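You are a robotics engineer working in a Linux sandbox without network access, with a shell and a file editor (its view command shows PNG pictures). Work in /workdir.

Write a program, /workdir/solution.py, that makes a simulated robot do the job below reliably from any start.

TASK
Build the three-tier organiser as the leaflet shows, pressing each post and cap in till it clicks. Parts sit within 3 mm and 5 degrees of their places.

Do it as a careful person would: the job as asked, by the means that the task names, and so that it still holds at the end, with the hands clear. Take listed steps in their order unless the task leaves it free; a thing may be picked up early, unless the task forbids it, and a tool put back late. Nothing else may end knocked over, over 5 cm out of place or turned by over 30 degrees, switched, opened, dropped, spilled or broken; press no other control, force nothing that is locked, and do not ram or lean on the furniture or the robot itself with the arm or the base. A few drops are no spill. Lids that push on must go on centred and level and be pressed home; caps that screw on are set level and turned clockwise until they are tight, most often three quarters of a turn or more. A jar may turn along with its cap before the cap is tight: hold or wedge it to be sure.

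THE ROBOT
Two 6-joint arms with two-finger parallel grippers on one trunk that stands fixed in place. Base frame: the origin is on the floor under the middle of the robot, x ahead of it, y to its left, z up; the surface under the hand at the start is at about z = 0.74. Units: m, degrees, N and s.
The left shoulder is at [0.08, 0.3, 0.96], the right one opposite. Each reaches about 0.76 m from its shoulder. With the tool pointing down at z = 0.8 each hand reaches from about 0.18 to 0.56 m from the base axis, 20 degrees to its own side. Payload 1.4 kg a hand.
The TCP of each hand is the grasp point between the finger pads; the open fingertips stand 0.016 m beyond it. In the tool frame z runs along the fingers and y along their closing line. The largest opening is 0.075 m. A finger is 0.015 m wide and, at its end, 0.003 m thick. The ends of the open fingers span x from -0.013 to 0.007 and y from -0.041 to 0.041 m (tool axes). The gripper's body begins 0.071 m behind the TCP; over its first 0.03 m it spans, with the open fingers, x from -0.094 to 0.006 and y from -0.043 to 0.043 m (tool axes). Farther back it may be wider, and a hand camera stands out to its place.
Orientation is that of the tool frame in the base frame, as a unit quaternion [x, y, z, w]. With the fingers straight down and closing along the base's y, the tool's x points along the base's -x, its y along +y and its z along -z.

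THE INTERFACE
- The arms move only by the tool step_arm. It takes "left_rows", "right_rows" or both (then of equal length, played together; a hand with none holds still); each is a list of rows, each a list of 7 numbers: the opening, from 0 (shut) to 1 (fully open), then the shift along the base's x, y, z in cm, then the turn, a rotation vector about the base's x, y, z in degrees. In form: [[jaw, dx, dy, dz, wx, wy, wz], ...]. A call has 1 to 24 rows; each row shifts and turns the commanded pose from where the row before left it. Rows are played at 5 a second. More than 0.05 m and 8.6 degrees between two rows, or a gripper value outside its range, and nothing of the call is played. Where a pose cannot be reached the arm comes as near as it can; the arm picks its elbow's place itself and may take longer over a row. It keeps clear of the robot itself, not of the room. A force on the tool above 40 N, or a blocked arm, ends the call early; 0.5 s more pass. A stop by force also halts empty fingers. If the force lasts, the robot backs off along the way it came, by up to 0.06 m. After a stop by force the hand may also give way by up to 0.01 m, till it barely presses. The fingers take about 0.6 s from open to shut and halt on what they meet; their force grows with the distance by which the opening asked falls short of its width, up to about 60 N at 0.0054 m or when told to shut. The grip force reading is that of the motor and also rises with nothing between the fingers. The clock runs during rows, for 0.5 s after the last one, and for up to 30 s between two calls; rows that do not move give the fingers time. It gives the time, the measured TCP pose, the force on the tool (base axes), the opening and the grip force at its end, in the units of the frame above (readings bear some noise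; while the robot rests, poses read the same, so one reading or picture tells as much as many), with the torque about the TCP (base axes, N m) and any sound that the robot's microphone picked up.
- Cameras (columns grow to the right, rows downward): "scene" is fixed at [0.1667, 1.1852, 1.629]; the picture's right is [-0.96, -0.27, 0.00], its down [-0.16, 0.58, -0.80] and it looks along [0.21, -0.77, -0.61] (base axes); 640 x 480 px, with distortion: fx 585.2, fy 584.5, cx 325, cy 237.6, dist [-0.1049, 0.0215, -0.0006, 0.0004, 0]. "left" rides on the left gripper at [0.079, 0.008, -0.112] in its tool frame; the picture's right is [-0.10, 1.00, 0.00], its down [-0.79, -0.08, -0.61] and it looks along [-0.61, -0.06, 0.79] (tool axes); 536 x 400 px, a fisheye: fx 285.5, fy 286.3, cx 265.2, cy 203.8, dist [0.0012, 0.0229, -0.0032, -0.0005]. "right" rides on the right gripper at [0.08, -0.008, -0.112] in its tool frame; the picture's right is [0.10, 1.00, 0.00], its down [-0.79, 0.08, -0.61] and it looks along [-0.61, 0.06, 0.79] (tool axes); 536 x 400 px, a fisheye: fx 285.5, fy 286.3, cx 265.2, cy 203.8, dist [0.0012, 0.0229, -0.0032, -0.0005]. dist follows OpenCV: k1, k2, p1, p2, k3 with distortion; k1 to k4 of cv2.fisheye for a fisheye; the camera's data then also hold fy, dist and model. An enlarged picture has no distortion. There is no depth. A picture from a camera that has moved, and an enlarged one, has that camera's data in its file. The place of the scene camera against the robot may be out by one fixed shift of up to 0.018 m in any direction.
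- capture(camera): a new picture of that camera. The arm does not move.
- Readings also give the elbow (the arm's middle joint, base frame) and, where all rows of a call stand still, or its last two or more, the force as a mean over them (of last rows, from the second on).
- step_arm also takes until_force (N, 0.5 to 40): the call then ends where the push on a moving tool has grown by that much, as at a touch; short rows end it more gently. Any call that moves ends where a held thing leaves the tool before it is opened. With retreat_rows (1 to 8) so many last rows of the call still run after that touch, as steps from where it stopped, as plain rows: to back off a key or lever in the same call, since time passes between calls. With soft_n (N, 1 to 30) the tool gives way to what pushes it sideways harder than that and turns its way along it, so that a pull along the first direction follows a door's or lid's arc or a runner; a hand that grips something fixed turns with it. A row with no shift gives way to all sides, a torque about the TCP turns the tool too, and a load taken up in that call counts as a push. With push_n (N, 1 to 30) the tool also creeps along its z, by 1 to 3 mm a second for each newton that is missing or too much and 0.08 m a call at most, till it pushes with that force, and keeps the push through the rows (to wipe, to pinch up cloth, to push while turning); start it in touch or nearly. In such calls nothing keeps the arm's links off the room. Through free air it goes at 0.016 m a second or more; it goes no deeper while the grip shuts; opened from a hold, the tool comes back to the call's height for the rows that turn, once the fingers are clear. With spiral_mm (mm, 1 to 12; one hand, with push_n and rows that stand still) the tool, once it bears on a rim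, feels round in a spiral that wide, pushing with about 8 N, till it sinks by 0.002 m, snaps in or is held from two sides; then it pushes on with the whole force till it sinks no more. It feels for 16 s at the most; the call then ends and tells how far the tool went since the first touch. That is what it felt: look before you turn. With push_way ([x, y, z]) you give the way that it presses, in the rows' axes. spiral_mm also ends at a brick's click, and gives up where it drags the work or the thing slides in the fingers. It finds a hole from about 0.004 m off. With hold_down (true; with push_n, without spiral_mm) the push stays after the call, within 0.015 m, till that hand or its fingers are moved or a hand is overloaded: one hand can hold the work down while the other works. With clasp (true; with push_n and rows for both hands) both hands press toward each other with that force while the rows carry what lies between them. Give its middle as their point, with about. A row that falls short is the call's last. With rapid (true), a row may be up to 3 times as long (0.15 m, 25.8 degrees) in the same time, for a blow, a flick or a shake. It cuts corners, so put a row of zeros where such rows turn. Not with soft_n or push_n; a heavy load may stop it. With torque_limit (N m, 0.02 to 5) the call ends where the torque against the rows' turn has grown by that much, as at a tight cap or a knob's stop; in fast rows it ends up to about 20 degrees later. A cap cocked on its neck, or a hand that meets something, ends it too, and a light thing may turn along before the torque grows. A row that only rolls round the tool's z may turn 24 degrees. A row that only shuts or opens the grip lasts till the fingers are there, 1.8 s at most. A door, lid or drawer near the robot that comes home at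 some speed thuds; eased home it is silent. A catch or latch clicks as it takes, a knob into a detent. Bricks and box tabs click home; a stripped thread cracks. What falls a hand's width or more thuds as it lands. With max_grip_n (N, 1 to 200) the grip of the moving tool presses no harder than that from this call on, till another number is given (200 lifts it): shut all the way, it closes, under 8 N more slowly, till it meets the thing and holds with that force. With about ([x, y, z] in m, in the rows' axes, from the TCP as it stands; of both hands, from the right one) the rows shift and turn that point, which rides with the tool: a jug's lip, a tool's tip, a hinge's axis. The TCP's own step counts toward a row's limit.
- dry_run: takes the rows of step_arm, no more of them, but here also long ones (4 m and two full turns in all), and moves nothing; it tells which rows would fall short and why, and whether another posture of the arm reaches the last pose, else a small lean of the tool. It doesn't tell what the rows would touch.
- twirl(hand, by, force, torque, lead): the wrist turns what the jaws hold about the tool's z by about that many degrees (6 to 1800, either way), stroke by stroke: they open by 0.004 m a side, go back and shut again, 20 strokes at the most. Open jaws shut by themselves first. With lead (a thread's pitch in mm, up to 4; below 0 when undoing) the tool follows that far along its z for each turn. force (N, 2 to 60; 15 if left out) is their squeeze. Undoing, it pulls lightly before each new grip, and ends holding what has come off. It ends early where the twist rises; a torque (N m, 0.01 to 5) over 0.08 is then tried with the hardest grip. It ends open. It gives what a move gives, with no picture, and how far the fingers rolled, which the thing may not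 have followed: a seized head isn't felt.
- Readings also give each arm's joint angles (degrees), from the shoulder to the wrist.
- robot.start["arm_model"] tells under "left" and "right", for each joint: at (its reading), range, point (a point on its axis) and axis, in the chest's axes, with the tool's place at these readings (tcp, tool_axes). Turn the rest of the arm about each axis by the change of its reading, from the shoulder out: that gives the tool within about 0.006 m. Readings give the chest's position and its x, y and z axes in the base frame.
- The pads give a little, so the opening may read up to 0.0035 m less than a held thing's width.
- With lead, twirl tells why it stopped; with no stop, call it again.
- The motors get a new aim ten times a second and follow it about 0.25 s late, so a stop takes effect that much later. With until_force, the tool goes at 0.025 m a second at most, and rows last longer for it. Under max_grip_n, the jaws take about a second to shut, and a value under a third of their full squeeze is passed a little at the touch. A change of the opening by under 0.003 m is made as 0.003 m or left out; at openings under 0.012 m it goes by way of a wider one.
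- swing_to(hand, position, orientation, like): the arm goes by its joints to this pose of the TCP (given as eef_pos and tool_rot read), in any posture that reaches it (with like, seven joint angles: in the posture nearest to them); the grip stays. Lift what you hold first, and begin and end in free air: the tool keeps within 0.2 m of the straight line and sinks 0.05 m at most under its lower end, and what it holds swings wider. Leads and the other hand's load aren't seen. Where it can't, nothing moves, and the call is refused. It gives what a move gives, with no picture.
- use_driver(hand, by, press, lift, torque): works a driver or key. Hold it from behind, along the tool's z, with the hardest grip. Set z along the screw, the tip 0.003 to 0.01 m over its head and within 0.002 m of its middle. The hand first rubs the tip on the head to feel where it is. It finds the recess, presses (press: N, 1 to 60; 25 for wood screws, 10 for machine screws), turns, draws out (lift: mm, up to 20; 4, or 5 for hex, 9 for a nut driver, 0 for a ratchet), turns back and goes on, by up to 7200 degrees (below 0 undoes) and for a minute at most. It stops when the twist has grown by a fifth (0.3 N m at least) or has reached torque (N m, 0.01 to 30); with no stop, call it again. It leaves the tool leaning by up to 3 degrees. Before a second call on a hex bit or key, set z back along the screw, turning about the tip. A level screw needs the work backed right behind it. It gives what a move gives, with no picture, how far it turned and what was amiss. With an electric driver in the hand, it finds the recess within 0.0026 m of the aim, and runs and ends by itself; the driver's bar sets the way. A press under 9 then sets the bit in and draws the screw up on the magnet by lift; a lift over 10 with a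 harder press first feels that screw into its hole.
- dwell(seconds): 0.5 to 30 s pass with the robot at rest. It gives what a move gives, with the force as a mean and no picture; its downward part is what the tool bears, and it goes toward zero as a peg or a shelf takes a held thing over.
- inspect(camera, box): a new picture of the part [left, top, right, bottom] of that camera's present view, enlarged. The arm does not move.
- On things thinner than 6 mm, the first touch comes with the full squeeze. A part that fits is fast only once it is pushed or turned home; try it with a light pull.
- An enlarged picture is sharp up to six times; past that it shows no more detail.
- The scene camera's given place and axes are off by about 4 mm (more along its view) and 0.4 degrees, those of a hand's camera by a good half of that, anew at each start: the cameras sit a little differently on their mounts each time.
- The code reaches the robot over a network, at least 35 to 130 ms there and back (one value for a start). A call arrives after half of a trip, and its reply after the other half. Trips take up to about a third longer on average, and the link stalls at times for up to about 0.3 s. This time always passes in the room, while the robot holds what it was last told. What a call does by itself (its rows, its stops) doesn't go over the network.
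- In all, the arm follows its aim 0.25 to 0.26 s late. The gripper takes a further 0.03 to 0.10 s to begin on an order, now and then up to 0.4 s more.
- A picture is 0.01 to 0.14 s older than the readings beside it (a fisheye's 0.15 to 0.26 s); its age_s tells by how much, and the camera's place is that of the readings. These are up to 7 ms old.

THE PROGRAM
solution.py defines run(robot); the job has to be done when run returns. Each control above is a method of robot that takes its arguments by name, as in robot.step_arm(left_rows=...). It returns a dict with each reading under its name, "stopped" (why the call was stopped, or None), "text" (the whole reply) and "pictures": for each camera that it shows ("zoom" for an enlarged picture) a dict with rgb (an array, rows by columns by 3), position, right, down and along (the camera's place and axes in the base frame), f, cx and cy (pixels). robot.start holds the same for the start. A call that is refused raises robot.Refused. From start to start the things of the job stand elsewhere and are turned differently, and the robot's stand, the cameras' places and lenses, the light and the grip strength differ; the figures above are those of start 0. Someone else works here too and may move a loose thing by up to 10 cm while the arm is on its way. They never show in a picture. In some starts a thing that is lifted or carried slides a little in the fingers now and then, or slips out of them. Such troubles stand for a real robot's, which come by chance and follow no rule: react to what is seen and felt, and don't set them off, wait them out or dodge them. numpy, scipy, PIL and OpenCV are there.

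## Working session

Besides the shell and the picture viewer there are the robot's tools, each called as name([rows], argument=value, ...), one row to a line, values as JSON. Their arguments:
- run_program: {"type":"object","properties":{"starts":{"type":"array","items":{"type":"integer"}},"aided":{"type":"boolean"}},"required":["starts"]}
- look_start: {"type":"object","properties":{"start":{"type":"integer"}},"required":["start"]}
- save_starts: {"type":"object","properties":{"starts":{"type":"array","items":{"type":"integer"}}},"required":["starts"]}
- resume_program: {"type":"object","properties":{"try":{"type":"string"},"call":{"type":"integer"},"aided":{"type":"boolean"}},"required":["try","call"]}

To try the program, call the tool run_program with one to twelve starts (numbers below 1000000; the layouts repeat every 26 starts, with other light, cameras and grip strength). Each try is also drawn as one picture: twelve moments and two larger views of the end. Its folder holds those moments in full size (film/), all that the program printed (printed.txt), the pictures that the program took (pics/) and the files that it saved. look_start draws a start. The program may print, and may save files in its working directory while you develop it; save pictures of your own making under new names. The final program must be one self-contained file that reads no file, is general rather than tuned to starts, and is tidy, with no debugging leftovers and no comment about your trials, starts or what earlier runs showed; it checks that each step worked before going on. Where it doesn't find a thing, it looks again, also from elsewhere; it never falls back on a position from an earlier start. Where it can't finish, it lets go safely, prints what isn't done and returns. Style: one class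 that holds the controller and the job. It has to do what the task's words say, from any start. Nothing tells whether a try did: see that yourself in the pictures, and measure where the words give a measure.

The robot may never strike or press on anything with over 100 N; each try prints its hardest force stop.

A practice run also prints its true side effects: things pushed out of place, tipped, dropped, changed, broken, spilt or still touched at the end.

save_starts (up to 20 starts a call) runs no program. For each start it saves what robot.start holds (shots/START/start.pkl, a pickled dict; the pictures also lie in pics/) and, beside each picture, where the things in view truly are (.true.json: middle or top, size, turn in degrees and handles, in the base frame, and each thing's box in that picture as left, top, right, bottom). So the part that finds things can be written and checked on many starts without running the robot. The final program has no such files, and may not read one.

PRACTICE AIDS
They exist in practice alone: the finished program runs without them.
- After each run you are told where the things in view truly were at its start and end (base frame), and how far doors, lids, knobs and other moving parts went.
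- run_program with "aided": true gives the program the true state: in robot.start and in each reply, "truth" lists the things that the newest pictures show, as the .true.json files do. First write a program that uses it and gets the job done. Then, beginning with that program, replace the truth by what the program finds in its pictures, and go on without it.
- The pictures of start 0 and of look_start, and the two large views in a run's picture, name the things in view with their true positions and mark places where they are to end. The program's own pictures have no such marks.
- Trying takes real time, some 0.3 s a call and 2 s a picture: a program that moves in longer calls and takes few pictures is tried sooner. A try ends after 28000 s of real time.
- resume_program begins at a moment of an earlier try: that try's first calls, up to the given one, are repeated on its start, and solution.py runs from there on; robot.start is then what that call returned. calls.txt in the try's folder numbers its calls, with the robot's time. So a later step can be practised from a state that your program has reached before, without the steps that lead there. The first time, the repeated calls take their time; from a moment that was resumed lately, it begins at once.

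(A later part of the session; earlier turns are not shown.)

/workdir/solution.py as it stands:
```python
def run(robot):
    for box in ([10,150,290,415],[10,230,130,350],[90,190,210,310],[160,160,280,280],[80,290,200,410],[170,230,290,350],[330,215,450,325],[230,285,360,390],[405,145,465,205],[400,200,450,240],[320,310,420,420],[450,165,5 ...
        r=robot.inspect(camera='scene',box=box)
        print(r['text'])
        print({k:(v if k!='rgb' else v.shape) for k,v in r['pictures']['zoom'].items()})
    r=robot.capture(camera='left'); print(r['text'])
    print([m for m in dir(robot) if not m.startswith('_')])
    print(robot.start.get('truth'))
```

View /workdir/pics/z0.png

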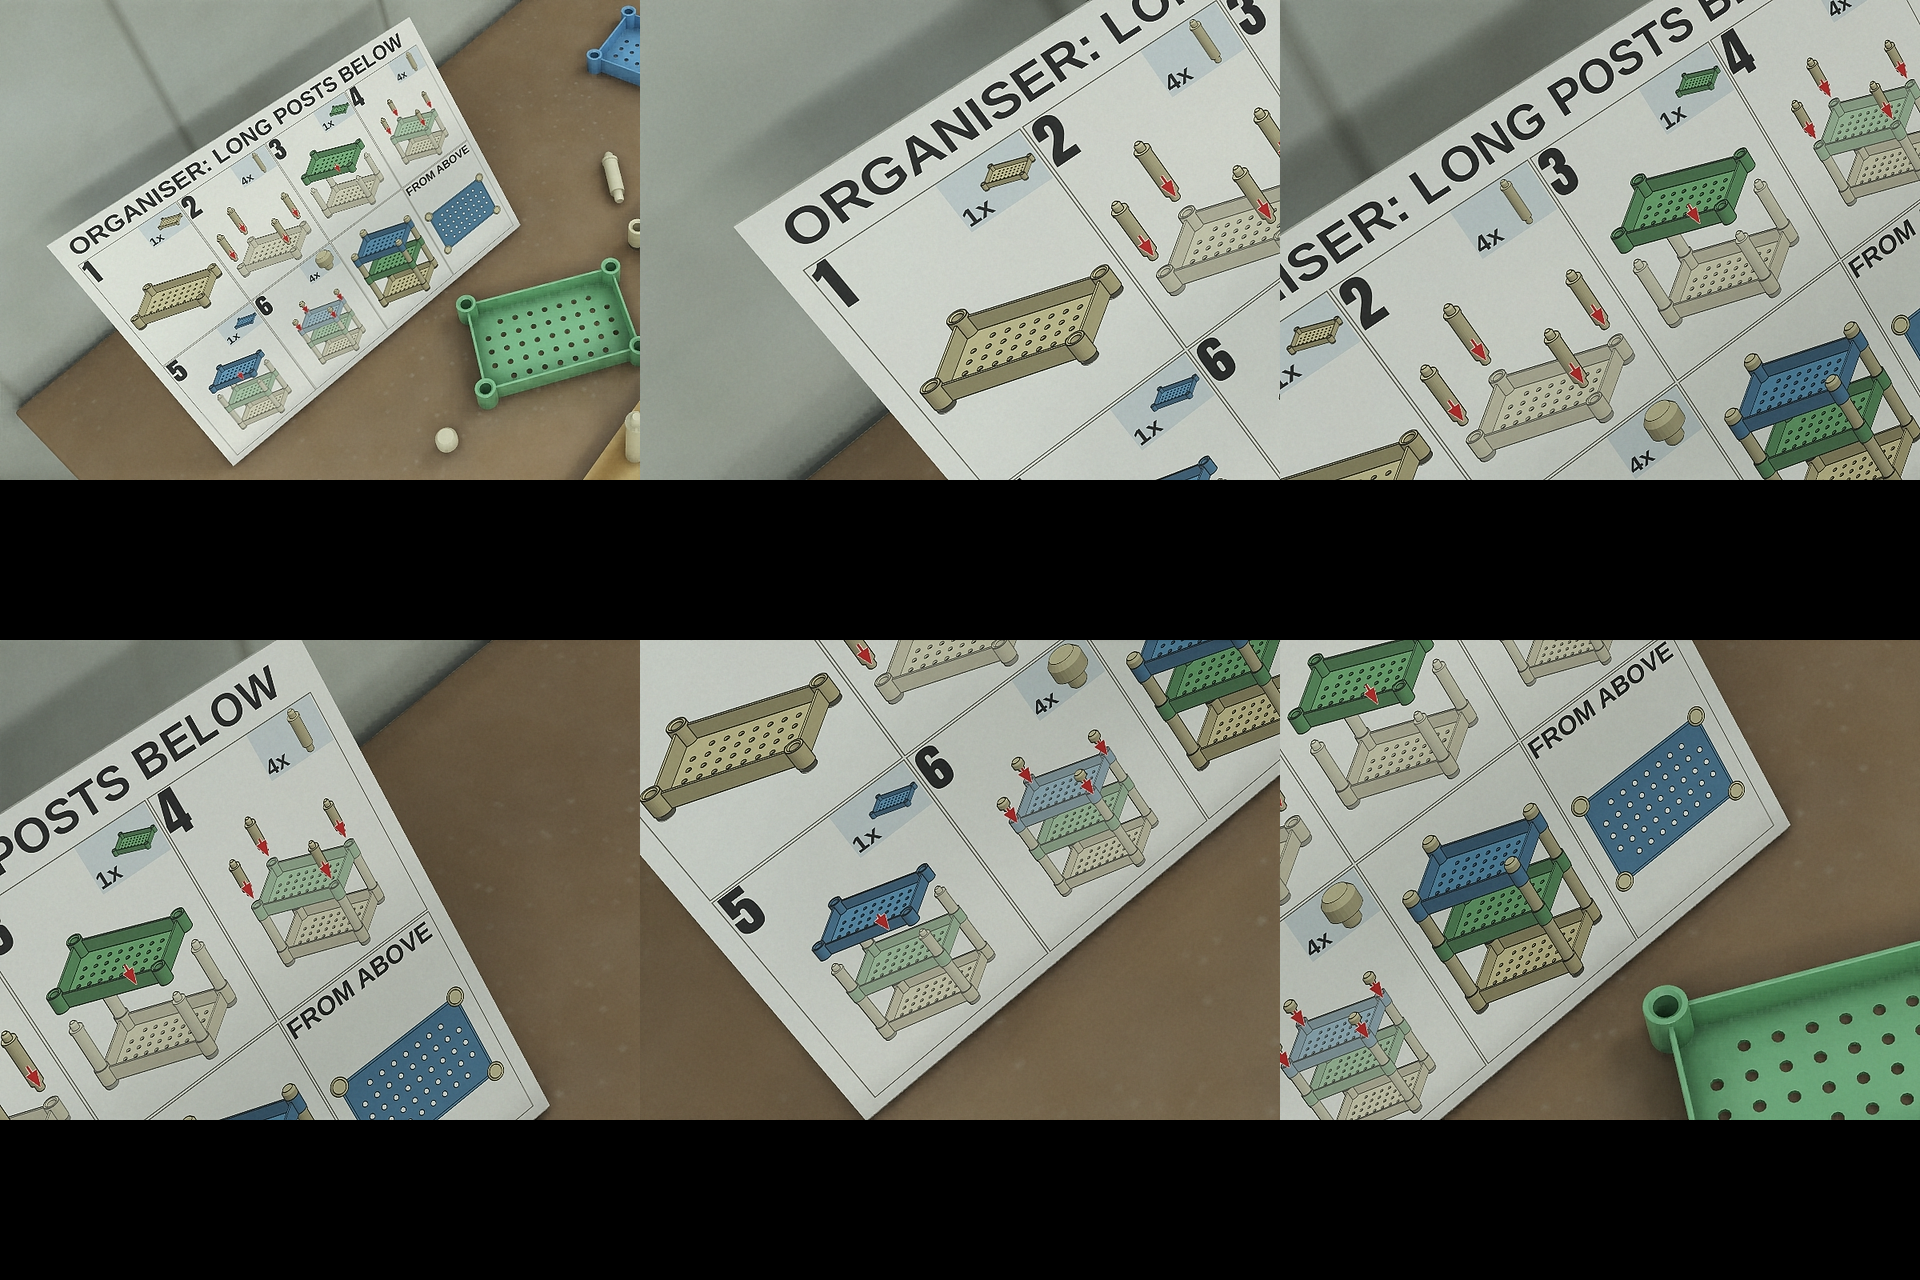

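View /workdir/pics/z6.png

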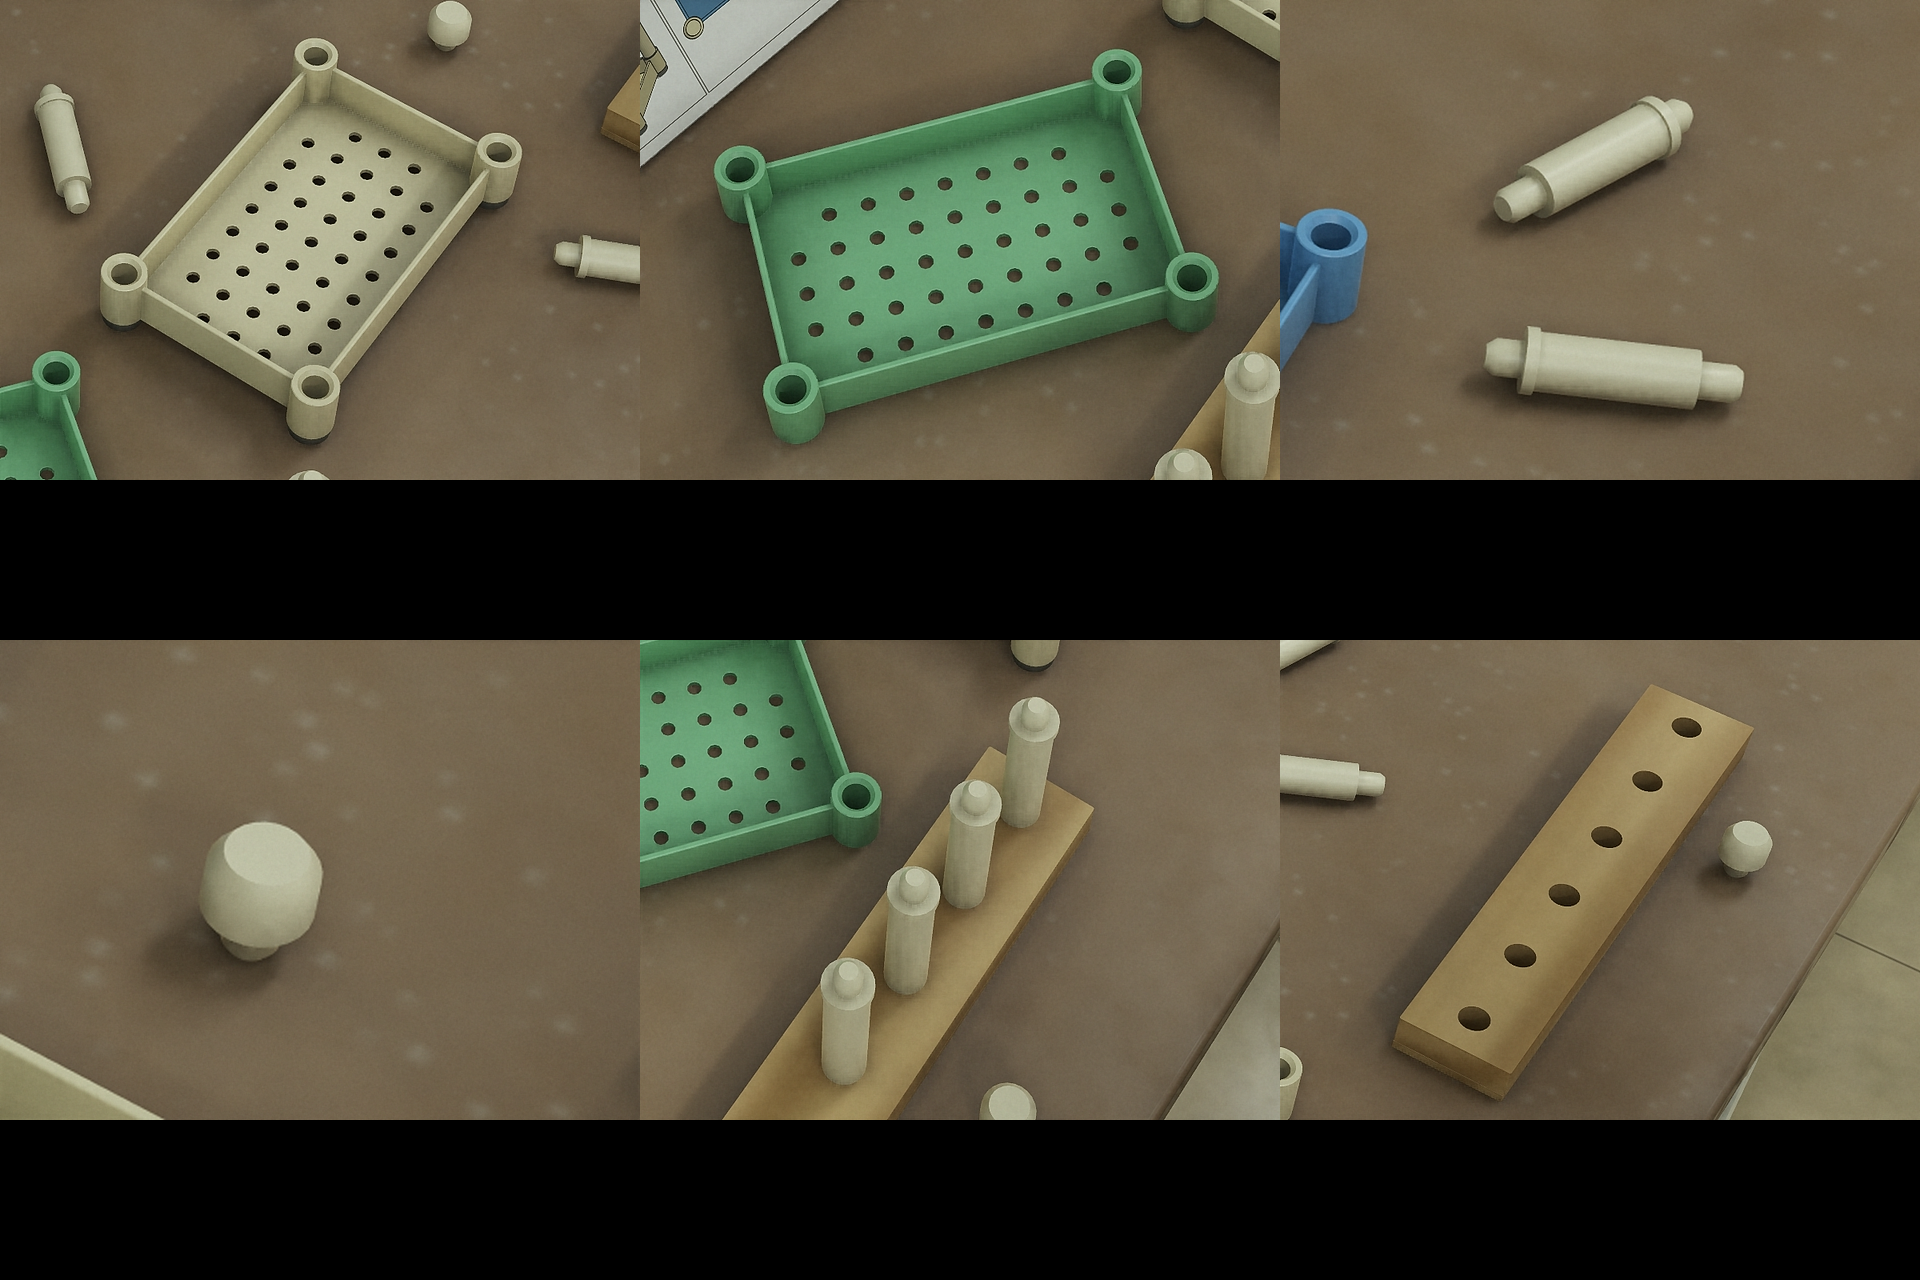

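```bash
cd /workdir; cat > k0.py <<'E'
import pickle,numpy as np
from scipy.spatial.transform import Rotation as Rot
np.set_printoptions(precision=4,suppress=True,linewidth=150)
for s in (0,5,9):
  d=pickle.load(open(f'shots/{s}/start.pkl','rb'))
  for h in ('left','right'):
    m=d['arm_model'][h]
    P=np.array(m['point']);A=np.array(m['axis']);tcp=np.array(m['tcp']);R=np.array(m['tool_axes']).T
    ref=np.array([0,0,0,90,90,90,0.])
    dq=np.radians(ref-np.array(m['at']))
    for i in range(7):
        if i==2: continue
        Q=Rot.from_rotvec(A[i]/np.linalg.norm(A[i])*dq[i]).as_matrix()
        p=P[i].copy()
        P[i+1:]=(P[i+1:]-p)@Q.T+p;A[i+1:]=A[i+1:]@Q.T;tcp=Q@(tcp-p)+p;R=Q@R
    print(s,h);print(np.c_[P,A][[0,1,3,4,5,6]]);print(tcp,R.ravel())
    c=d['pictures'][h];Rt=Rot.from_quat(d[h+'_tool_rot']).as_matrix()
    print('cam',Rt.T@(c['position']-d[h+'_eef_pos']),(Rt.T@np.c_[c['right'],c['down'],c['along']]).T.ravel(),c['f'],c['fy'],c['cx'],c['cy'],c['dist'])
E
python3 k0.py
```

```text
0 left
[[ 0.06    0.3    -0.0409  0.      0.     -1.    ]
 [ 0.08    0.3     0.      0.0001  1.      0.    ]
 [ 0.0801  0.3     0.264   0.0001  1.     -0.    ]
 [ 0.325   0.3     0.3239  0.0001  1.      0.    ]
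 [ 0.3646  0.3     0.25    1.     -0.0001 -0.    ]
 [ 0.325   0.2999  0.2146  0.     -0.      1.    ]]
[0.281  0.3    0.0836] [-1. -0. -0.  0.  1.  0.  0.  0. -1.]
cam [ 0.0799  0.0077 -0.1124] [-0.0984  0.9951  0.0004 -0.7871 -0.0776 -0.612  -0.609  -0.0606  0.7909] 285.5 286.3 265.2 203.8 [ 0.0012  0.0229 -0.0032 -0.0005]
0 right
[[ 0.06   -0.3    -0.0409  0.      0.      1.    ]
 [ 0.08   -0.3     0.      0.0001  1.      0.    ]
 [ 0.0801 -0.3     0.264   0.0001  1.      0.    ]
 [ 0.325  -0.2999  0.324   0.0001  1.      0.    ]
 [ 0.3645 -0.3     0.2499 -1.      0.      0.0001]
 [ 0.325  -0.3     0.2147 -0.0002 -0.0001 -1.    ]]
[ 0.2809 -0.3     0.0837] [-1.      0.     -0.0002  0.      1.     -0.0001  0.0001 -0.0001 -1.    ]
cam [ 0.0805 -0.0091 -0.1115] [ 0.0983  0.9952 -0.0008 -0.7857  0.0772 -0.6138 -0.6108  0.061   0.7894] 285.5 286.3 265.2 203.8 [ 0.0012  0.0229 -0.0032 -0.0005]
5 left
[[ 0.06    0.3    -0.0409  0.      0.     -1.    ]
 [ 0.08    0.3    -0.      0.      1.      0.    ]
 [ 0.08    0.3     0.264   0.      1.     -0.    ]
 [ 0.325   0.3     0.324   0.      1.      0.    ]
 [ 0.3645  0.3     0.2501  1.     -0.0001  0.0001]
 [ 0.325   0.3     0.2147 -0.0001 -0.0001  1.    ]]
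[0.281  0.3    0.0837] [-1.      0.      0.0001  0.0001  1.      0.0001 -0.0001  0.0001 -1.    ]
cam [ 0.0793  0.0081 -0.1125] [-0.0956  0.9954  0.0005 -0.7873 -0.0754 -0.612  -0.6091 -0.0588  0.7908] 285.5 286.3 265.2 203.8 [ 0.0012  0.0229 -0.0032 -0.0005]
5 right
[[ 0.06   -0.3    -0.0409  0.      0.      1.    ]
 [ 0.08   -0.2999 -0.      0.      1.      0.    ]
 [ 0.08   -0.3     0.264   0.      1.      0.    ]
 [ 0.325  -0.3     0.324   0.      1.      0.    ]
 [ 0.3645 -0.3     0.25   -1.     -0.     -0.    ]
 [ 0.3249 -0.3     0.2147  0.     -0.     -1.    ]]
[ 0.2809 -0.3     0.0838] [-1.     -0.      0.      0.0001  1.     -0.     -0.     -0.     -1.    ]
cam [ 0.0795 -0.0059 -0.1116] [ 0.0994  0.995  -0.001  -0.7876  0.078  -0.6112 -0.6082  0.0615  0.7914] 285.5 286.3 265.2 203.8 [ 0.0012  0.0229 -0.0032 -0.0005]
9 left
[[ 0.06    0.3    -0.0409  0.      0.     -1.    ]
 [ 0.08    0.3     0.     -0.      1.      0.    ]
 [ 0.08    0.3     0.264  -0.      1.      0.    ]
 [ 0.3251  0.3     0.324  -0.      1.     -0.    ]
 [ 0.3645  0.3001  0.25    1.      0.     -0.0001]
 [ 0.3249  0.3     0.2147  0.0001 -0.0001  1.    ]]
[0.2809 0.3    0.0837] [-1.      0.     -0.0001  0.      1.      0.0001  0.0001  0.0001 -1.    ]
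cam [ 0.0794  0.0076 -0.1124] [-0.0989  0.995  -0.0006 -0.7863 -0.0785 -0.6128 -0.6099 -0.0601  0.7903] 285.5 286.3 265.2 203.8 [ 0.0012  0.0229 -0.0032 -0.0005]
9 right
[[ 0.06   -0.3    -0.0409  0.      0.      1.    ]
 [ 0.08   -0.3     0.     -0.0001  1.      0.    ]
 [ 0.08   -0.3     0.264  -0.0001  1.     -0.    ]
 [ 0.325  -0.3     0.324  -0.0001  1.      0.    ]
 [ 0.3645 -0.3     0.25   -1.     -0.0001  0.    ]
 [ 0.325  -0.3     0.2147 -0.      0.0001 -1.    ]]
[ 0.281  -0.3     0.0837] [-1.0001 -0.0001 -0.      0.      1.      0.0001  0.0001  0.0001 -1.    ]
cam [ 0.0785 -0.0093 -0.1112] [ 0.098   0.9952 -0.0007 -0.7859  0.0769 -0.6135 -0.6104  0.0607  0.7897] 285.5 286.3 265.2 203.8 [ 0.0012  0.0229 -0.0032 -0.0005]
```

```bash
cd /workdir; mkdir -p src; cat > src/a_base.py <<'E'
"""Builds the three-tier organiser: cream tray, long posts, green tray, short posts, blue tray, caps."""
import math

import cv2
import numpy as np
from scipy.optimize import least_squares
from scipy.spatial.transform import Rotation

X, Y, Z = np.eye(3)
HANDS = ("left", "right")
SIDE = {"left": 1.0, "right": -1.0}
TABLE = 0.74


# ---------------------------------------------------------------- rigid motions

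def unit(v):
    v = np.asarray(v, float)
    return v / (np.linalg.norm(v, axis=-1, keepdims=True) + 1e-12)


def turn(vector):
    """Rotation matrix of a rotation vector in radians."""
    return cv2.Rodrigues(np.asarray(vector, float).reshape(3, 1))[0]


def turn_of(matrix):
    """Rotation vector of a rotation matrix."""
    return Rotation.from_matrix(matrix[:3, :3]).as_rotvec()


def spin(axis, degrees):
    return turn(np.asarray(axis, float) * math.radians(degrees))


def frame(rotation=None, position=(0.0, 0.0, 0.0)):
    out = np.eye(4)
    if rotation is not None:
        out[:3, :3] = rotation
    out[:3, 3] = position
    return out


def inverse(pose):
    return frame(pose[:3, :3].T, -pose[:3, :3].T @ pose[:3, 3])


def apply(pose, points):
    return np.asarray(points, float) @ pose[:3, :3].T + pose[:3, 3]


def shifted(pose, shift):
    return frame(pose[:3, :3], pose[:3, 3] + shift)


def angle_between(a, b):
    return math.degrees(math.acos(float(np.clip(unit(a) @ unit(b), -1.0, 1.0))))


def aligning(a, b):
    """The smallest rotation that takes direction a to direction b."""
    a, b = unit(a), unit(b)
    axis = np.cross(a, b)
    if np.linalg.norm(axis) < 1e-9:
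        axis = np.cross(a, X if abs(a[0]) < 0.9 else Y)
    return spin(unit(axis), angle_between(a, b))


def apart(a, b):
    """Distance and angle (degrees) between two poses."""
    return (float(np.linalg.norm(a[:3, 3] - b[:3, 3])),
            math.degrees(np.linalg.norm(turn_of(a[:3, :3] @ b[:3, :3].T))))


def blend(a, b, share):
    return frame(turn(share * turn_of(b[:3, :3] @ a[:3, :3].T)) @ a[:3, :3],
                 a[:3, 3] + share * (b[:3, 3] - a[:3, 3]))


def yaw_of(pose):
    return math.degrees(math.atan2(pose[1, 0], pose[0, 0]))


def wrap(degrees, period=360.0):
    return (degrees + period / 2) % period - period / 2


# ---------------------------------------------------------------- arm kinematics
# Joint vectors have six angles in degrees, without the model's idle third joint.

UPPER_ARM, FOREARM, FOREARM_BEND = 0.264, math.hypot(0.245, 0.06), math.atan2(0.06, 0.245)
WRIST_LINK = 0.074
WRIST_IN_TOOL = np.array([-0.044, 0.0, -0.1663])
LOW = np.array([-148.0, -88.0, 2.0, -88.0, 2.0, -118.0])
HIGH = np.array([173.0, 118.0, 175.0, 88.0, 178.0, 118.0])


def arm_base(hand):
    return np.array([0.06, 0.3 * SIDE[hand], 0.96])


def arm_chain(hand, q):
    """Tool pose, and the shoulder, elbow, first wrist joint and wrist centre."""
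    s = SIDE[hand]
    rot = spin(Z, -s * q[0])
    shoulder = arm_base(hand) + rot @ (0.02 * X)
    rot = rot @ spin(Y, q[1])
    elbow = shoulder + rot @ (UPPER_ARM * Z)
    rot = rot @ spin(Y, q[2] - 90.0)
    joint = elbow + rot @ np.array([0.245, 0.0, 0.06])
    rot = rot @ spin(Y, q[3] - 90.0)
    wrist = joint - rot @ (WRIST_LINK * Z)
    rot = rot @ spin(X, s * (q[4] - 90.0)) @ spin(Z, s * q[5]) @ np.diag([-1.0, 1.0, -1.0])
    return frame(rot, wrist - rot @ WRIST_IN_TOOL), np.array([shoulder, elbow, joint, wrist])


def arm_solve(hand, poses):
    """Elbow-up joint angles for tool poses (n, 4, 4), and the margin in degrees to the nearest limit."""
    poses = np.asarray(poses).reshape(-1, 4, 4)
    s = SIDE[hand]
    rot = poses[:, :3, :3]
    w = poses[:, :3, 3] + rot @ WRIST_IN_TOOL - arm_base(hand)
    heading = np.arctan2(w[:, 1], w[:, 0])
    out = np.stack([np.cos(heading), np.sin(heading), 0 * heading], 1)
    side = np.stack([-np.sin(heading), np.cos(heading), 0 * heading], 1)
    z = rot[:, :, 2]
    roll = np.arcsin(np.clip((z * side).sum(1), -1, 1))
    lean = np.arctan2((z * out).sum(1), -z[:, 2])
    axis = out * np.cos(lean)[:, None] + Z * np.sin(lean)[:, None]
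    twist = np.arctan2((rot[:, :, 1] * -axis).sum(1), (rot[:, :, 0] * -axis).sum(1))
    r = np.hypot(w[:, 0], w[:, 1]) - 0.02 - WRIST_LINK * np.sin(lean)
    h = w[:, 2] + WRIST_LINK * np.cos(lean)
    span = np.hypot(r, h)
    cosine = (span ** 2 - UPPER_ARM ** 2 - FOREARM ** 2) / (2 * UPPER_ARM * FOREARM)
    bend = np.arccos(np.clip(cosine, -1, 1))
    q2 = np.arctan2(r, h) - np.arctan2(FOREARM * np.sin(bend), UPPER_ARM + FOREARM * np.cos(bend))
    q3 = bend + FOREARM_BEND
    q4 = math.pi - lean - q2 - q3
    q = np.degrees(np.stack([-s * heading, q2, q3, q4, math.pi / 2 + s * roll, s * twist], 1))
    margin = np.minimum(np.minimum(q - LOW, HIGH - q).min(1), np.degrees(bend) - 8.0)
    return q, np.where(cosine >= 1, -90.0, margin)
E
cat > k1.py <<'E'
import pickle,sys
exec(open('src/a_base.py').read())
np.set_printoptions(precision=2,suppress=True,linewidth=150)
for s in (0,5,9,14):
  d=pickle.load(open(f'shots/{s}/start.pkl','rb'))
  for h in HANDS:
    q=np.array(d[h+'_joint angles'])[[0,1,3,4,5,6]]
    T=frame(Rotation.from_quat(d[h+'_tool_rot']).as_matrix(),d[h+'_eef_pos'])
    F,p=arm_chain(h,q)
    print(apart(F,T),q,arm_solve(h,T))
rng=np.random.default_rng(0)
for h in HANDS:
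  for i in range(4):
    q=rng.uniform([-60,-20,40,-60,40,-110],[60,60,140,80,140,110]);print(q-arm_solve(h,arm_chain(h,q)[0])[0])
E
python3 k1.py
```

```text
(0.000511561484148134, 0.1770694864257338) [  0.   -6.9 114.5  72.2  90.6  -0.1] (array([[ -0.06,  -6.92, 114.49,  72.09,  90.57,  -0.06]]), array([15.91]))
(0.00029023844596512064, 0.1746787292832665) [-15.    7.2 101.3  72.4  91.1 -14.8] (array([[-14.98,   7.19, 101.24,  72.44,  91.18, -14.63]]), array([15.56]))
(0.00048611433522066096, 0.18161189346861237) [11.   6.1 96.9 76.7 89.2 10.8] (array([[11.04,  6.08, 96.85, 76.67, 89.14, 10.7 ]]), array([11.33]))
(0.0004951320266358858, 0.1502598459220289) [-18.2   6.8 101.3  72.5  90.4 -18. ] (array([[-18.26,   6.8 , 101.39,  72.39,  90.43, -17.91]]), array([15.61]))
(0.0003678088072795071, 0.04713841296859101) [-35.2   5.2  93.6  81.   90.3 -34.9] (array([[-35.15,   5.23,  93.58,  81.  ,  90.28, -34.8 ]]), array([7.]))
(0.00012815960532895821, 0.09617712595608964) [-31.3   5.8 102.2  72.1  90.8 -31.1] (array([[-31.26,   5.82, 102.22,  72.1 ,  90.88, -31.02]]), array([15.9]))
(0.0003307332205704715, 0.11182818043071183) [-44.1   4.5 103.4  71.7  90.9 -44.1] (array([[-44.13,   4.45, 103.44,  71.71,  90.9 , -44.02]]), array([16.29]))
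(0.0003116928455923282, 0.04597131038437445) [35.2 22.6 80.3 75.6 89.2 35.1] (array([[35.19, 22.63, 80.21, 75.65, 89.24, 35.09]]), array([12.35]))
[[  -0.    0.   -0. -360.    0.    0.]]
[[ 0.  0. -0.  0.  0.  0.]]
[[ 0. -0.  0. -0.  0.  0.]]
[[ 0. -0.  0. -0. -0. -0.]]
[[ 0. -0. -0.  0. -0.  0.]]
[[ 0.  0. -0.  0.  0.  0.]]
[[ 0. -0. -0.  0.  0.  0.]]
[[ 0.  0. -0.  0.  0.  0.]]
```

```bash
cd /workdir; cat > exp_common.py <<'E'
import pickle, time, os
np.set_printoptions(precision=2,suppress=True,linewidth=170)
def tool(p, lean=0, toward=0, yaw=0):
    """down tool with yaw, then leaned so that fingers point toward heading"""
    R=spin(Z,yaw)@np.diag([-1.,1,-1])
    d=spin(Z,toward)@X
    return frame(spin(np.cross(d,Z),lean)@R,p)
class Rig:
    def __init__(s,robot):
        s.r=robot; s.last=dict(robot.start); s.cmd={h:s.pose(h) for h in HANDS}; s.jaw={h:1.0 for h in HANDS}; s.log=[]
    def pose(s,h): return frame(Rotation.from_quat(s.last[h+'_tool_rot']).as_matrix(),s.last[h+'_eef_pos'])
    def q(s,h): return np.array(s.last[h+'_joint angles'])[[0,1,3,4,5,6]]
    def go(s,h,T,step=0.03,deg=7,still=0,**kw):
        a=s.cmd[h]; d,ang=apart(a,T); n=max(1,int(np.ceil(max(d/step,ang/deg))))
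        sh=(T[:3,3]-a[:3,3])/n*100; w=np.degrees(turn_of(T[:3,:3]@a[:3,:3].T))/n
        rows=[[s.jaw[h],*sh.tolist(),*w.tolist()]]*n+[[s.jaw[h],0,0,0,0,0,0]]*still
        for i in range(0,len(rows),24):
            r=s.r.step_arm(**{h+'_rows':rows[i:i+24]},**kw); s.last.update(r)
            if r['stopped']: print('STOP',r['stopped'])
        s.cmd[h]=T.copy(); return r
    def err(s,h):
        P=s.pose(h);C=s.cmd[h]
        return np.r_[(P[:3,3]-C[:3,3])*1000,np.degrees(turn_of(P[:3,:3]@C[:3,:3].T))]
    def show(s,h,tag=''):
        print(tag,h,'err',s.err(h),'dq',s.q(h)-arm_solve(h,s.cmd[h])[0][0],'F',s.last[h+'_force'],'t',s.last['clock'])
    def snap(s,h,tag,box=None):
        r=s.r.capture(camera=h) if box is None else s.r.inspect(camera=h,box=box)
        p=r['pictures'][h if box is None else 'zoom']
        s.log.append(dict(tag=tag,cam=h,pic=p,truth=r.get('truth'),read={k:v for k,v in s.last.items() if k not in('pictures','text','arm_model','truth')},cmd={k:v.copy() for k,v in s.cmd.items()}))
        return p
    def save(s): pickle.dump(s.log,open('log.pkl','wb'))
E
cat > e1.py <<'E'
def run(robot):
    g=Rig(robot); h='left'
    print(os.getcwd(),os.path.exists('/workdir/src'),os.cpu_count())
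    t=time.time(); r=g.go(h,g.cmd[h],still=2); print(time.time()-t); print(r['text']); print(r.keys()); g.show(h,'still')
    T=tool([0.40,0.25,0.93]); g.go(h,T); g.show(h,'go'); g.go(h,T,still=3); g.show(h,'still');g.go(h,T,still=10); g.show(h,'still')
    for ax in range(3):
        for k in [1]*8+[-1]*12+[1]*4:
            T=shifted(T,np.eye(3)[ax]*0.001*k); g.go(h,T); g.show(h,f'ax{ax} {k:2d}')
    print(robot.dry_run(left_rows=[[1,30,0,0,0,0,0]])['text'])
E
cat src/a_base.py exp_common.py e1.py > solution.py
```

```text
(no output)
```

run_program(starts=[19])

```text
start 19: the program ran to its end; ended at 64 s after 77 calls; force stops 0; side effects: none; picture: runs/004_start19/film.png
truly, at the start (base frame, m): small cream tray middle [0.49, -0.07, 0.759], turned -90.0 degrees; small green tray middle [0.549, 0.183, 0.755], turned 54.0 degrees; small blue tray middle [0.699, -0.27, 0.755], turned -171.0 degrees; long post middle [0.387, 0.247, 0.8], turned -88.0 degrees; long post middle [0.388, 0.199, 0.8], turned -88.0 degrees; long post middle [0.39, 0.151, 0.8], turned -88.0 degrees; long post middle [0.391, 0.103, 0.8], turned -88.0 degrees; short post middle [0.524, -0.354, 0.75], turned -152.0 degrees; short post middle [0.628, -0.046, 0.75], turned 137.0 degrees; short post middle [0.577, -0.439, 0.75], turned 71.0 degrees; short post middle [0.351, -0.155, 0.75], turned -154.0 degrees; post cap middle [0.32, 0.223, 0.753], turned -70.0 degrees; post cap middle [0.556, 0.351, 0.753], turned -179.0 degrees; post cap middle [0.506, -0.236, 0.753], turned -88.0 degrees; post cap middle [0.323, -0.431, 0.753], turned 92.0 degrees; post holder middle [0.38, -0.37, 0.75], turned -90.0 degrees
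truly, at the end (base frame, m): small cream tray middle [0.49, -0.07, 0.759], turned -90.0 degrees; small green tray middle [0.549, 0.183, 0.755], turned 54.0 degrees; small blue tray middle [0.699, -0.27, 0.755], turned -171.0 degrees; long post middle [0.387, 0.247, 0.8], turned -88.0 degrees; long post middle [0.388, 0.199, 0.8], turned -88.0 degrees; long post middle [0.39, 0.151, 0.8], turned -88.0 degrees; long post middle [0.391, 0.103, 0.8], turned -88.0 degrees; short post middle [0.524, -0.354, 0.75], turned -152.0 degrees; short post middle [0.628, -0.046, 0.75], turned 137.0 degrees; short post middle [0.577, -0.439, 0.75], turned 71.0 degrees; short post middle [0.351, -0.155, 0.75], turned -154.0 degrees; post cap middle [0.32, 0.223, 0.753], turned -70.0 degrees; post cap middle [0.556, 0.351, 0.753], turned -179.0 degrees; post cap middle [0.506, -0.236, 0.753], turned -88.0 degrees; post cap middle [0.323, -0.431, 0.753], turned 92.0 degrees; post holder middle [0.388, 0.223, 0.75], turned -88.0 degrees
 F [-1.5, -0.9, -1.8] t 49.2
ax2  1 left err [ 0.7  -0.8  -3.1  -0.11  0.11 -0.11] dq [ 0.08  0.27  0.32 -0.48 -0.1  -0.02] F [0.6, -1.6, 0.0] t 49.9
ax2  1 left err [ 0.   -0.9  -3.4   0.    0.34 -0.11] dq [ 0.08  0.29  0.32 -0.4  -0.1  -0.02] F [-1.8, -0.5, -1.4] t 50.7
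ax2  1 left err [ 0.4  -0.8  -2.4   0.    0.23 -0.11] dq [ 0.08  0.3   0.12 -0.32 -0.1  -0.02] F [0.7, 0.2, -2.1] t 51.5
ax2 -1 left err [ 0.9  -0.9  -1.7  -0.11  0.11 -0.11] dq [ 0.08  0.39 -0.08 -0.2  -0.1  -0.02] F [-1.3, -0.1, -1.7] t 52.3
ax2 -1 left err [ 0.9  -1.1  -0.7  -0.11  0.   -0.11] dq [ 0.18  0.27 -0.28  0.02 -0.1  -0.02] F [-0.8, -0.2, -0.3] t 53.1
ax2 -1 left err [ 1.1  -1.3   0.3  -0.11  0.   -0.11] dq [ 0.18  0.25 -0.48  0.14 -0.1  -0.02] F [1.5, 0.0, 0.1] t 53.8
ax2 -1 left err [ 1.1  -1.3   1.3  -0.11  0.   -0.23] dq [ 0.18  0.23 -0.68  0.35 -0.1  -0.02] F [1.5, 0.4, 0.2] t 54.6
ax2 -1 left err [ 0.8  -1.3   1.9  -0.11  0.11 -0.23] dq [ 0.18  0.2  -0.68  0.57 -0.1  -0.02] F [2.1, -1.2, 0.5] t 55.4
ax2 -1 left err [-0.1  -1.3   2.2   0.    0.23 -0.11] dq [ 0.18  0.18 -0.77  0.79 -0.1  -0.02] F [4.5, 0.3, 0.7] t 56.2
ax2 -1 left err [-0.9  -0.7   1.2   0.    0.34 -0.11] dq [ 0.08  0.16 -0.47  0.71 -0.1  -0.02] F [1.2, -0.7, 1.2] t 57.0
ax2 -1 left err [-0.8  -1.6   2.3   0.    0.34 -0.23] dq [ 0.28  0.13 -0.56  0.82 -0.1   0.08] F [4.8, -1.0, 1.8] t 57.7
ax2 -1 left err [-1.4  -1.    1.7   0.    0.34 -0.11] dq [ 0.18  0.11 -0.45  0.74 -0.1  -0.02] F [1.7, 0.0, 0.5] t 58.5
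ax2 -1 left err [-1.6  -0.8   2.2   0.    0.34 -0.11] dq [ 0.08  0.08 -0.54  0.86 -0.1  -0.02] F [2.2, 0.3, 0.4] t 59.3
ax2 -1 left err [-0.9  -1.1   2.5   0.    0.34 -0.23] dq [ 0.18  0.06 -0.53  0.77 -0.1  -0.02] F [4.1, 0.4, 0.9] t 60.1
ax2 -1 left err [-0.7  -0.8   2.8   0.    0.34 -0.11] dq [ 0.18  0.03 -0.62  0.79 -0.1  -0.02] F [0.8, -0.9, 1.5] t 60.9
ax2  1 left err [-0.7  -0.5   1.8   0.    0.34 -0.11] dq [ 0.08  0.06 -0.43  0.67 -0.1  -0.02] F [0.0, -0.6, 0.5] t 61.6
ax2  1 left err [-0.7  -0.5   0.8   0.    0.34 -0.11] dq [ 0.08  0.08 -0.24  0.46 -0.1  -0.02] F [0.0, 0.2, 0.0] t 62.4
ax2  1 left err [-0.9  -0.7  -0.1   0.    0.34 -0.11] dq [ 0.18  0.11 -0.05  0.24 -0.1  -0.02] F [-1.6, -0.5, -0.3] t 63.2
ax2  1 left err [-0.7  -0.8  -1.1   0.    0.34 -0.11] dq [ 0.18  0.23  0.04  0.02 -0.1  -0.02] F [-1.8, -0.1, -1.4] t 64.0
left hand would fall short: row 1 (row 1: joint 4 at its end (1 is at the shoulder); short by 0.209 m and 0.0 degrees; no clear posture reaches the last pose from here)
```

```bash
cd /workdir; head -72 runs/004_start19/printed.txt | cut -c1-200
```

```text
/workdir/runs/004_start19 True 2
0.5898740291595459
clock: 1.2
left_eef_pos: [0.256, 0.4721, 0.9628]
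left_tool_rot: [-0.003, 1.0, 0.006, -0.003]
left_force: [1.0, 0.1, 0.0]
left_mean force: [0.32, -0.21, 0.08]
left_moment: [0.0, 0.02, 0.0]
left_opening: 0.0749
left_gripper_force: 0.0
left_joint angles: [-35.3, 5.1, 0.0, 103.2, 71.6, 90.8, -34.9]
left_elbow: [0.0961, 0.3249, 1.2227]
right_eef_pos: [0.2688, -0.4548, 0.9901]
right_tool_rot: [0.003, 1.0, -0.01, -0.001]
right_force: [0.4, 0.3, 0.9]
right_mean force: [-0.29, 0.08, -0.04]
right_moment: [0.02, 0.0, -0.02]
right_opening: 0.0749
right_gripper_force: 0.1
right_joint angles: [-30.9, 4.9, 0.0, 97.3, 77.4, 91.1, -30.6]
right_elbow: [0.096, -0.322, 1.223]
left joints allow a turn about the tool's z of: [80.0, -160.0]
chest position: [-0.0001, -0.0, 0.9602]
chest axes: [[1.0, 0.0, 0.0], [0.0, 1.0, 0.0], [0.0, 0.0, 1.0]]
dict_keys(['stopped', 'text', 'clock', 'left_eef_pos', 'left_tool_rot', 'left_force', 'left_mean force', 'left_moment', 'left_opening', 'left_gripper_force', 'left_joint angles', 'left_elbow', 'right_
still left err [-0.1  0.1  0.   0.   0.   0. ] dq [-0.07 -0.03 -0.01  0.05  0.04 -0.01] F [1.0, 0.1, 0.0] t 1.2
go left err [-0.9   1.3   2.   -0.23 -0.23 -0.34] dq [-0.22 -0.57  0.34  0.02 -0.2  -0.52] F [-6.3, 1.3, -1.6] t 3.6
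still left err [-0.2   1.3   2.2  -0.11 -0.34 -0.34] dq [-0.12 -0.57  0.24 -0.08 -0.1  -0.52] F [-2.9, 0.4, -0.8] t 5.0
still left err [-0.1   1.3   2.3  -0.11 -0.34 -0.34] dq [-0.12 -0.57  0.24 -0.08 -0.1  -0.52] F [-2.8, 0.6, -0.9] t 7.8
ax0  1 left err [-0.1   0.7   2.1  -0.11 -0.46 -0.34] dq [-0.1  -0.59  0.17 -0.08 -0.1  -0.5 ] F [-5.2, 1.1, -1.3] t 8.6
ax0  1 left err [-0.9   0.9   2.2  -0.11 -0.46 -0.34] dq [-0.08 -0.82  0.51 -0.29 -0.1  -0.48] F [-3.5, 0.4, -1.1] t 9.4
ax0  1 left err [ 0.1   0.8   2.1  -0.11 -0.46 -0.34] dq [-0.06 -0.55  0.35 -0.2  -0.1  -0.46] F [-5.1, 1.4, -1.4] t 10.2
ax0  1 left err [ 0.3   0.8   1.3  -0.11 -0.46 -0.34] dq [-0.14 -0.48  0.39 -0.41 -0.1  -0.44] F [-3.9, 0.5, -1.7] t 10.9
ax0  1 left err [-0.2   0.4   2.5  -0.23 -0.57 -0.34] dq [-0.02 -0.71  0.43 -0.32 -0.1  -0.42] F [-4.5, 1.6, -2.3] t 11.7
ax0  1 left err [-0.3   0.3   1.8  -0.11 -0.57 -0.34] dq [-0.01 -0.74  0.57 -0.43 -0.1  -0.41] F [-3.3, 0.1, -1.3] t 12.5
ax0  1 left err [ 0.4   0.4   1.9  -0.23 -0.69 -0.34] dq [-0.09 -0.67  0.42 -0.44 -0.1  -0.39] F [-3.7, 0.5, -0.9] t 13.3
ax0  1 left err [ 0.5  -0.1   2.2  -0.23 -0.69 -0.46] dq [ 0.03 -0.61  0.26 -0.36 -0.1  -0.37] F [-2.9, 0.4, -0.6] t 14.0
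ax0 -1 left err [ 1.6  -0.2   2.3  -0.23 -0.69 -0.34] dq [ 0.01 -0.37  0.02 -0.34 -0.1  -0.39] F [-0.1, 0.8, -0.3] t 14.8
ax0 -1 left err [ 2.6  -0.2   2.3  -0.23 -0.69 -0.34] dq [-0.01 -0.14 -0.33 -0.23 -0.1  -0.41] F [1.2, -0.6, 0.1] t 15.6
ax0 -1 left err [ 3.5  -0.1   2.2  -0.23 -0.69 -0.34] dq [-0.02  0.09 -0.67 -0.12 -0.1  -0.42] F [1.3, -0.5, 0.3] t 16.4
ax0 -1 left err [ 2.8   0.1   1.   -0.11 -0.34 -0.34] dq [-0.04  0.22 -0.61 -0.01 -0.1  -0.44] F [2.2, -0.8, 0.1] t 17.2
ax0 -1 left err [ 1.    0.5  -1.4  -0.11  0.23 -0.34] dq [-0.06  0.45 -0.35  0.1  -0.1  -0.46] F [1.9, -0.2, 0.6] t 17.9
ax0 -1 left err [ 1.6  -0.3  -1.7   0.    0.34 -0.34] dq [ 0.02  0.68 -0.59  0.11 -0.1  -0.28] F [2.8, 0.3, 0.1] t 18.7
ax0 -1 left err [ 0.6  -0.1  -3.3   0.    0.69 -0.34] dq [ 0.    0.91 -0.43  0.22 -0.1  -0.3 ] F [3.4, 0.0, 0.2] t 19.5
ax0 -1 left err [ 0.3   0.   -3.5   0.    0.8  -0.34] dq [-0.02  0.93 -0.46  0.32 -0.1  -0.32] F [3.6, 0.0, 0.4] t 20.3
ax0 -1 left err [-0.2   0.8  -3.8   0.11  1.15 -0.34] dq [-0.14  1.06 -0.49  0.53 -0.1  -0.34] F [0.8, -0.9, -1.1] t 21.1
ax0 -1 left err [-0.2   0.5  -3.    0.    0.92 -0.34] dq [-0.06  0.99 -0.52  0.53 -0.1  -0.36] F [3.8, -0.2, 0.6] t 21.8
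ax0 -1 left err [-0.8   0.7  -3.    0.11  1.03 -0.34] dq [-0.08  0.92 -0.45  0.54 -0.1  -0.38] F [3.9, 0.1, 1.2] t 22.6
ax0 -1 left err [ 0.    0.7  -2.5   0.11  1.03 -0.34] dq [-0.1   1.04 -0.78  0.74 -0.1  -0.4 ] F [2.3, 0.1, -0.5] t 23.4
ax0  1 left err [-0.7   1.   -2.8   0.11  1.03 -0.34] dq [-0.18  0.92 -0.45  0.54 -0.1  -0.38] F [2.2, -0.7, 0.6] t 24.2
ax0  1 left err [-1.8   0.8  -2.6   0.11  1.15 -0.34] dq [-0.06  0.69 -0.12  0.53 -0.1  -0.36] F [0.4, -0.1, -1.2] t 25.0
ax0  1 left err [-2.7   0.7  -2.5   0.11  1.03 -0.34] dq [-0.04  0.46  0.21  0.43 -0.1  -0.34] F [-0.2, 0.0, -1.4] t 25.7
ax0  1 left err [-1.8   0.4  -0.8   0.    0.57 -0.34] dq [-0.02  0.23  0.04  0.32 -0.1  -0.32] F [-1.0, 0.2, -0.6] t 26.5
ax1  1 left err [-1.6  -0.2  -1.2   0.    0.57 -0.23] dq [ 0.03  0.26 -0.    0.34 -0.1  -0.17] F [-0.5, 0.3, -1.1] t 27.3
ax1  1 left err [-1.4  -0.3  -0.7   0.    0.57 -0.11] dq [ 0.07  0.29 -0.15  0.45 -0.1  -0.13] F [-1.4, 0.2, -1.3] t 28.1
ax1  1 left err [-1.1  -1.5  -0.6   0.    0.57 -0.11] dq [ 0.22  0.22 -0.09  0.36 -0.1   0.12] F [4.4, 0.4, 0.8] t 28.9
ax1  1 left err [-1.2  -1.9  -0.8   0.    0.57 -0.11] dq [ 0.27  0.35 -0.13  0.38 -0.1   0.17] F [-0.6, -2.1, 0.0] t 29.6
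ax1  1 left err [-1.3  -2.2  -0.7   0.    0.57 -0.11] dq [ 0.32  0.28 -0.17  0.39 -0.1   0.22] F [2.8, -0.8, -0.2] t 30.4
ax1  1 left err [-1.1  -2.5  -0.9   0.    0.57  0.  ] dq [ 0.36  0.3  -0.2   0.4  -0.1   0.36] F [1.9, -0.4, 0.4] t 31.2
ax1  1 left err [-1.1  -2.5  -0.8   0.    0.57  0.  ] dq [ 0.41  0.33 -0.24  0.41 -0.1   0.31] F [2.7, -0.8, 0.3] t 32.0
ax1  1 left err [-0.8  -2.   -0.8   0.    0.57  0.  ] dq [ 0.26  0.45 -0.28  0.43 -0.1   0.26] F [0.5, 0.4, -0.1] t 32.8
ax1 -1 left err [-0.8  -1.3  -0.8   0.    0.57  0.  ] dq [ 0.11  0.33 -0.24  0.41 -0.1   0.11] F [0.2, 0.2, 0.3] t 33.5
ax1 -1 left err [-1.   -0.5  -0.9   0.    0.57 -0.11] dq [ 0.06  0.3  -0.2   0.4  -0.1  -0.04] F [0.3, -0.6, 0.6] t 34.3
ax1 -1 left err [-1.3  -0.5  -1.    0.    0.57 -0.23] dq [ 0.12  0.38 -0.17  0.39 -0.1  -0.08] F [-2.6, 0.6, -0.6] t 35.1
ax1 -1 left err [-1.1   0.3  -1.    0.    0.46 -0.34] dq [-0.03  0.25 -0.13  0.38 -0.1  -0.33] F [1.7, 0.2, 0.3] t 35.9
ax1 -1 left err [-1.    1.   -0.9   0.    0.46 -0.34] dq [-0.08  0.32 -0.09  0.36 -0.1  -0.38] F [-0.4, 0.0, 0.6] t 36.7
ax1 -1 left err [-1.2   1.4  -0.9   0.    0.46 -0.34] dq [-0.13  0.29 -0.05  0.35 -0.1  -0.53] F [-0.4, 0.5, -0.6] t 37.5
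ax1 -1 left err [-1.3   1.   -0.8   0.    0.46 -0.34] dq [-0.17  0.16 -0.    0.34 -0.1  -0.47] F [0.7, 0.1, 0.6] t 38.2
ax1 -1 left err [-1.3   2.   -0.8   0.    0.46 -0.34] dq [-0.22  0.13  0.04  0.32 -0.1  -0.62] F [-0.3, 1.0, 0.2] t 39.0
ax1 -1 left err [-1.4   1.8  -0.9   0.    0.46 -0.34] dq [-0.17  0.2  -0.02  0.31 -0.1  -0.57] F [-0.6, -0.1, -1.2] t 39.8
ax1 -1 left err [-1.6   1.2  -0.9   0.    0.46 -0.34] dq [-0.11  0.17  0.03  0.3  -0.1  -0.51] F [-0.9, 1.1, -0.3] t 40.6
ax1 -1 left err [-1.6   1.7  -0.8   0.    0.46 -0.34] dq [-0.26  0.14  0.07  0.28 -0.1  -0.56] F [-1.2, 0.4, -1.0] t 41.4
```

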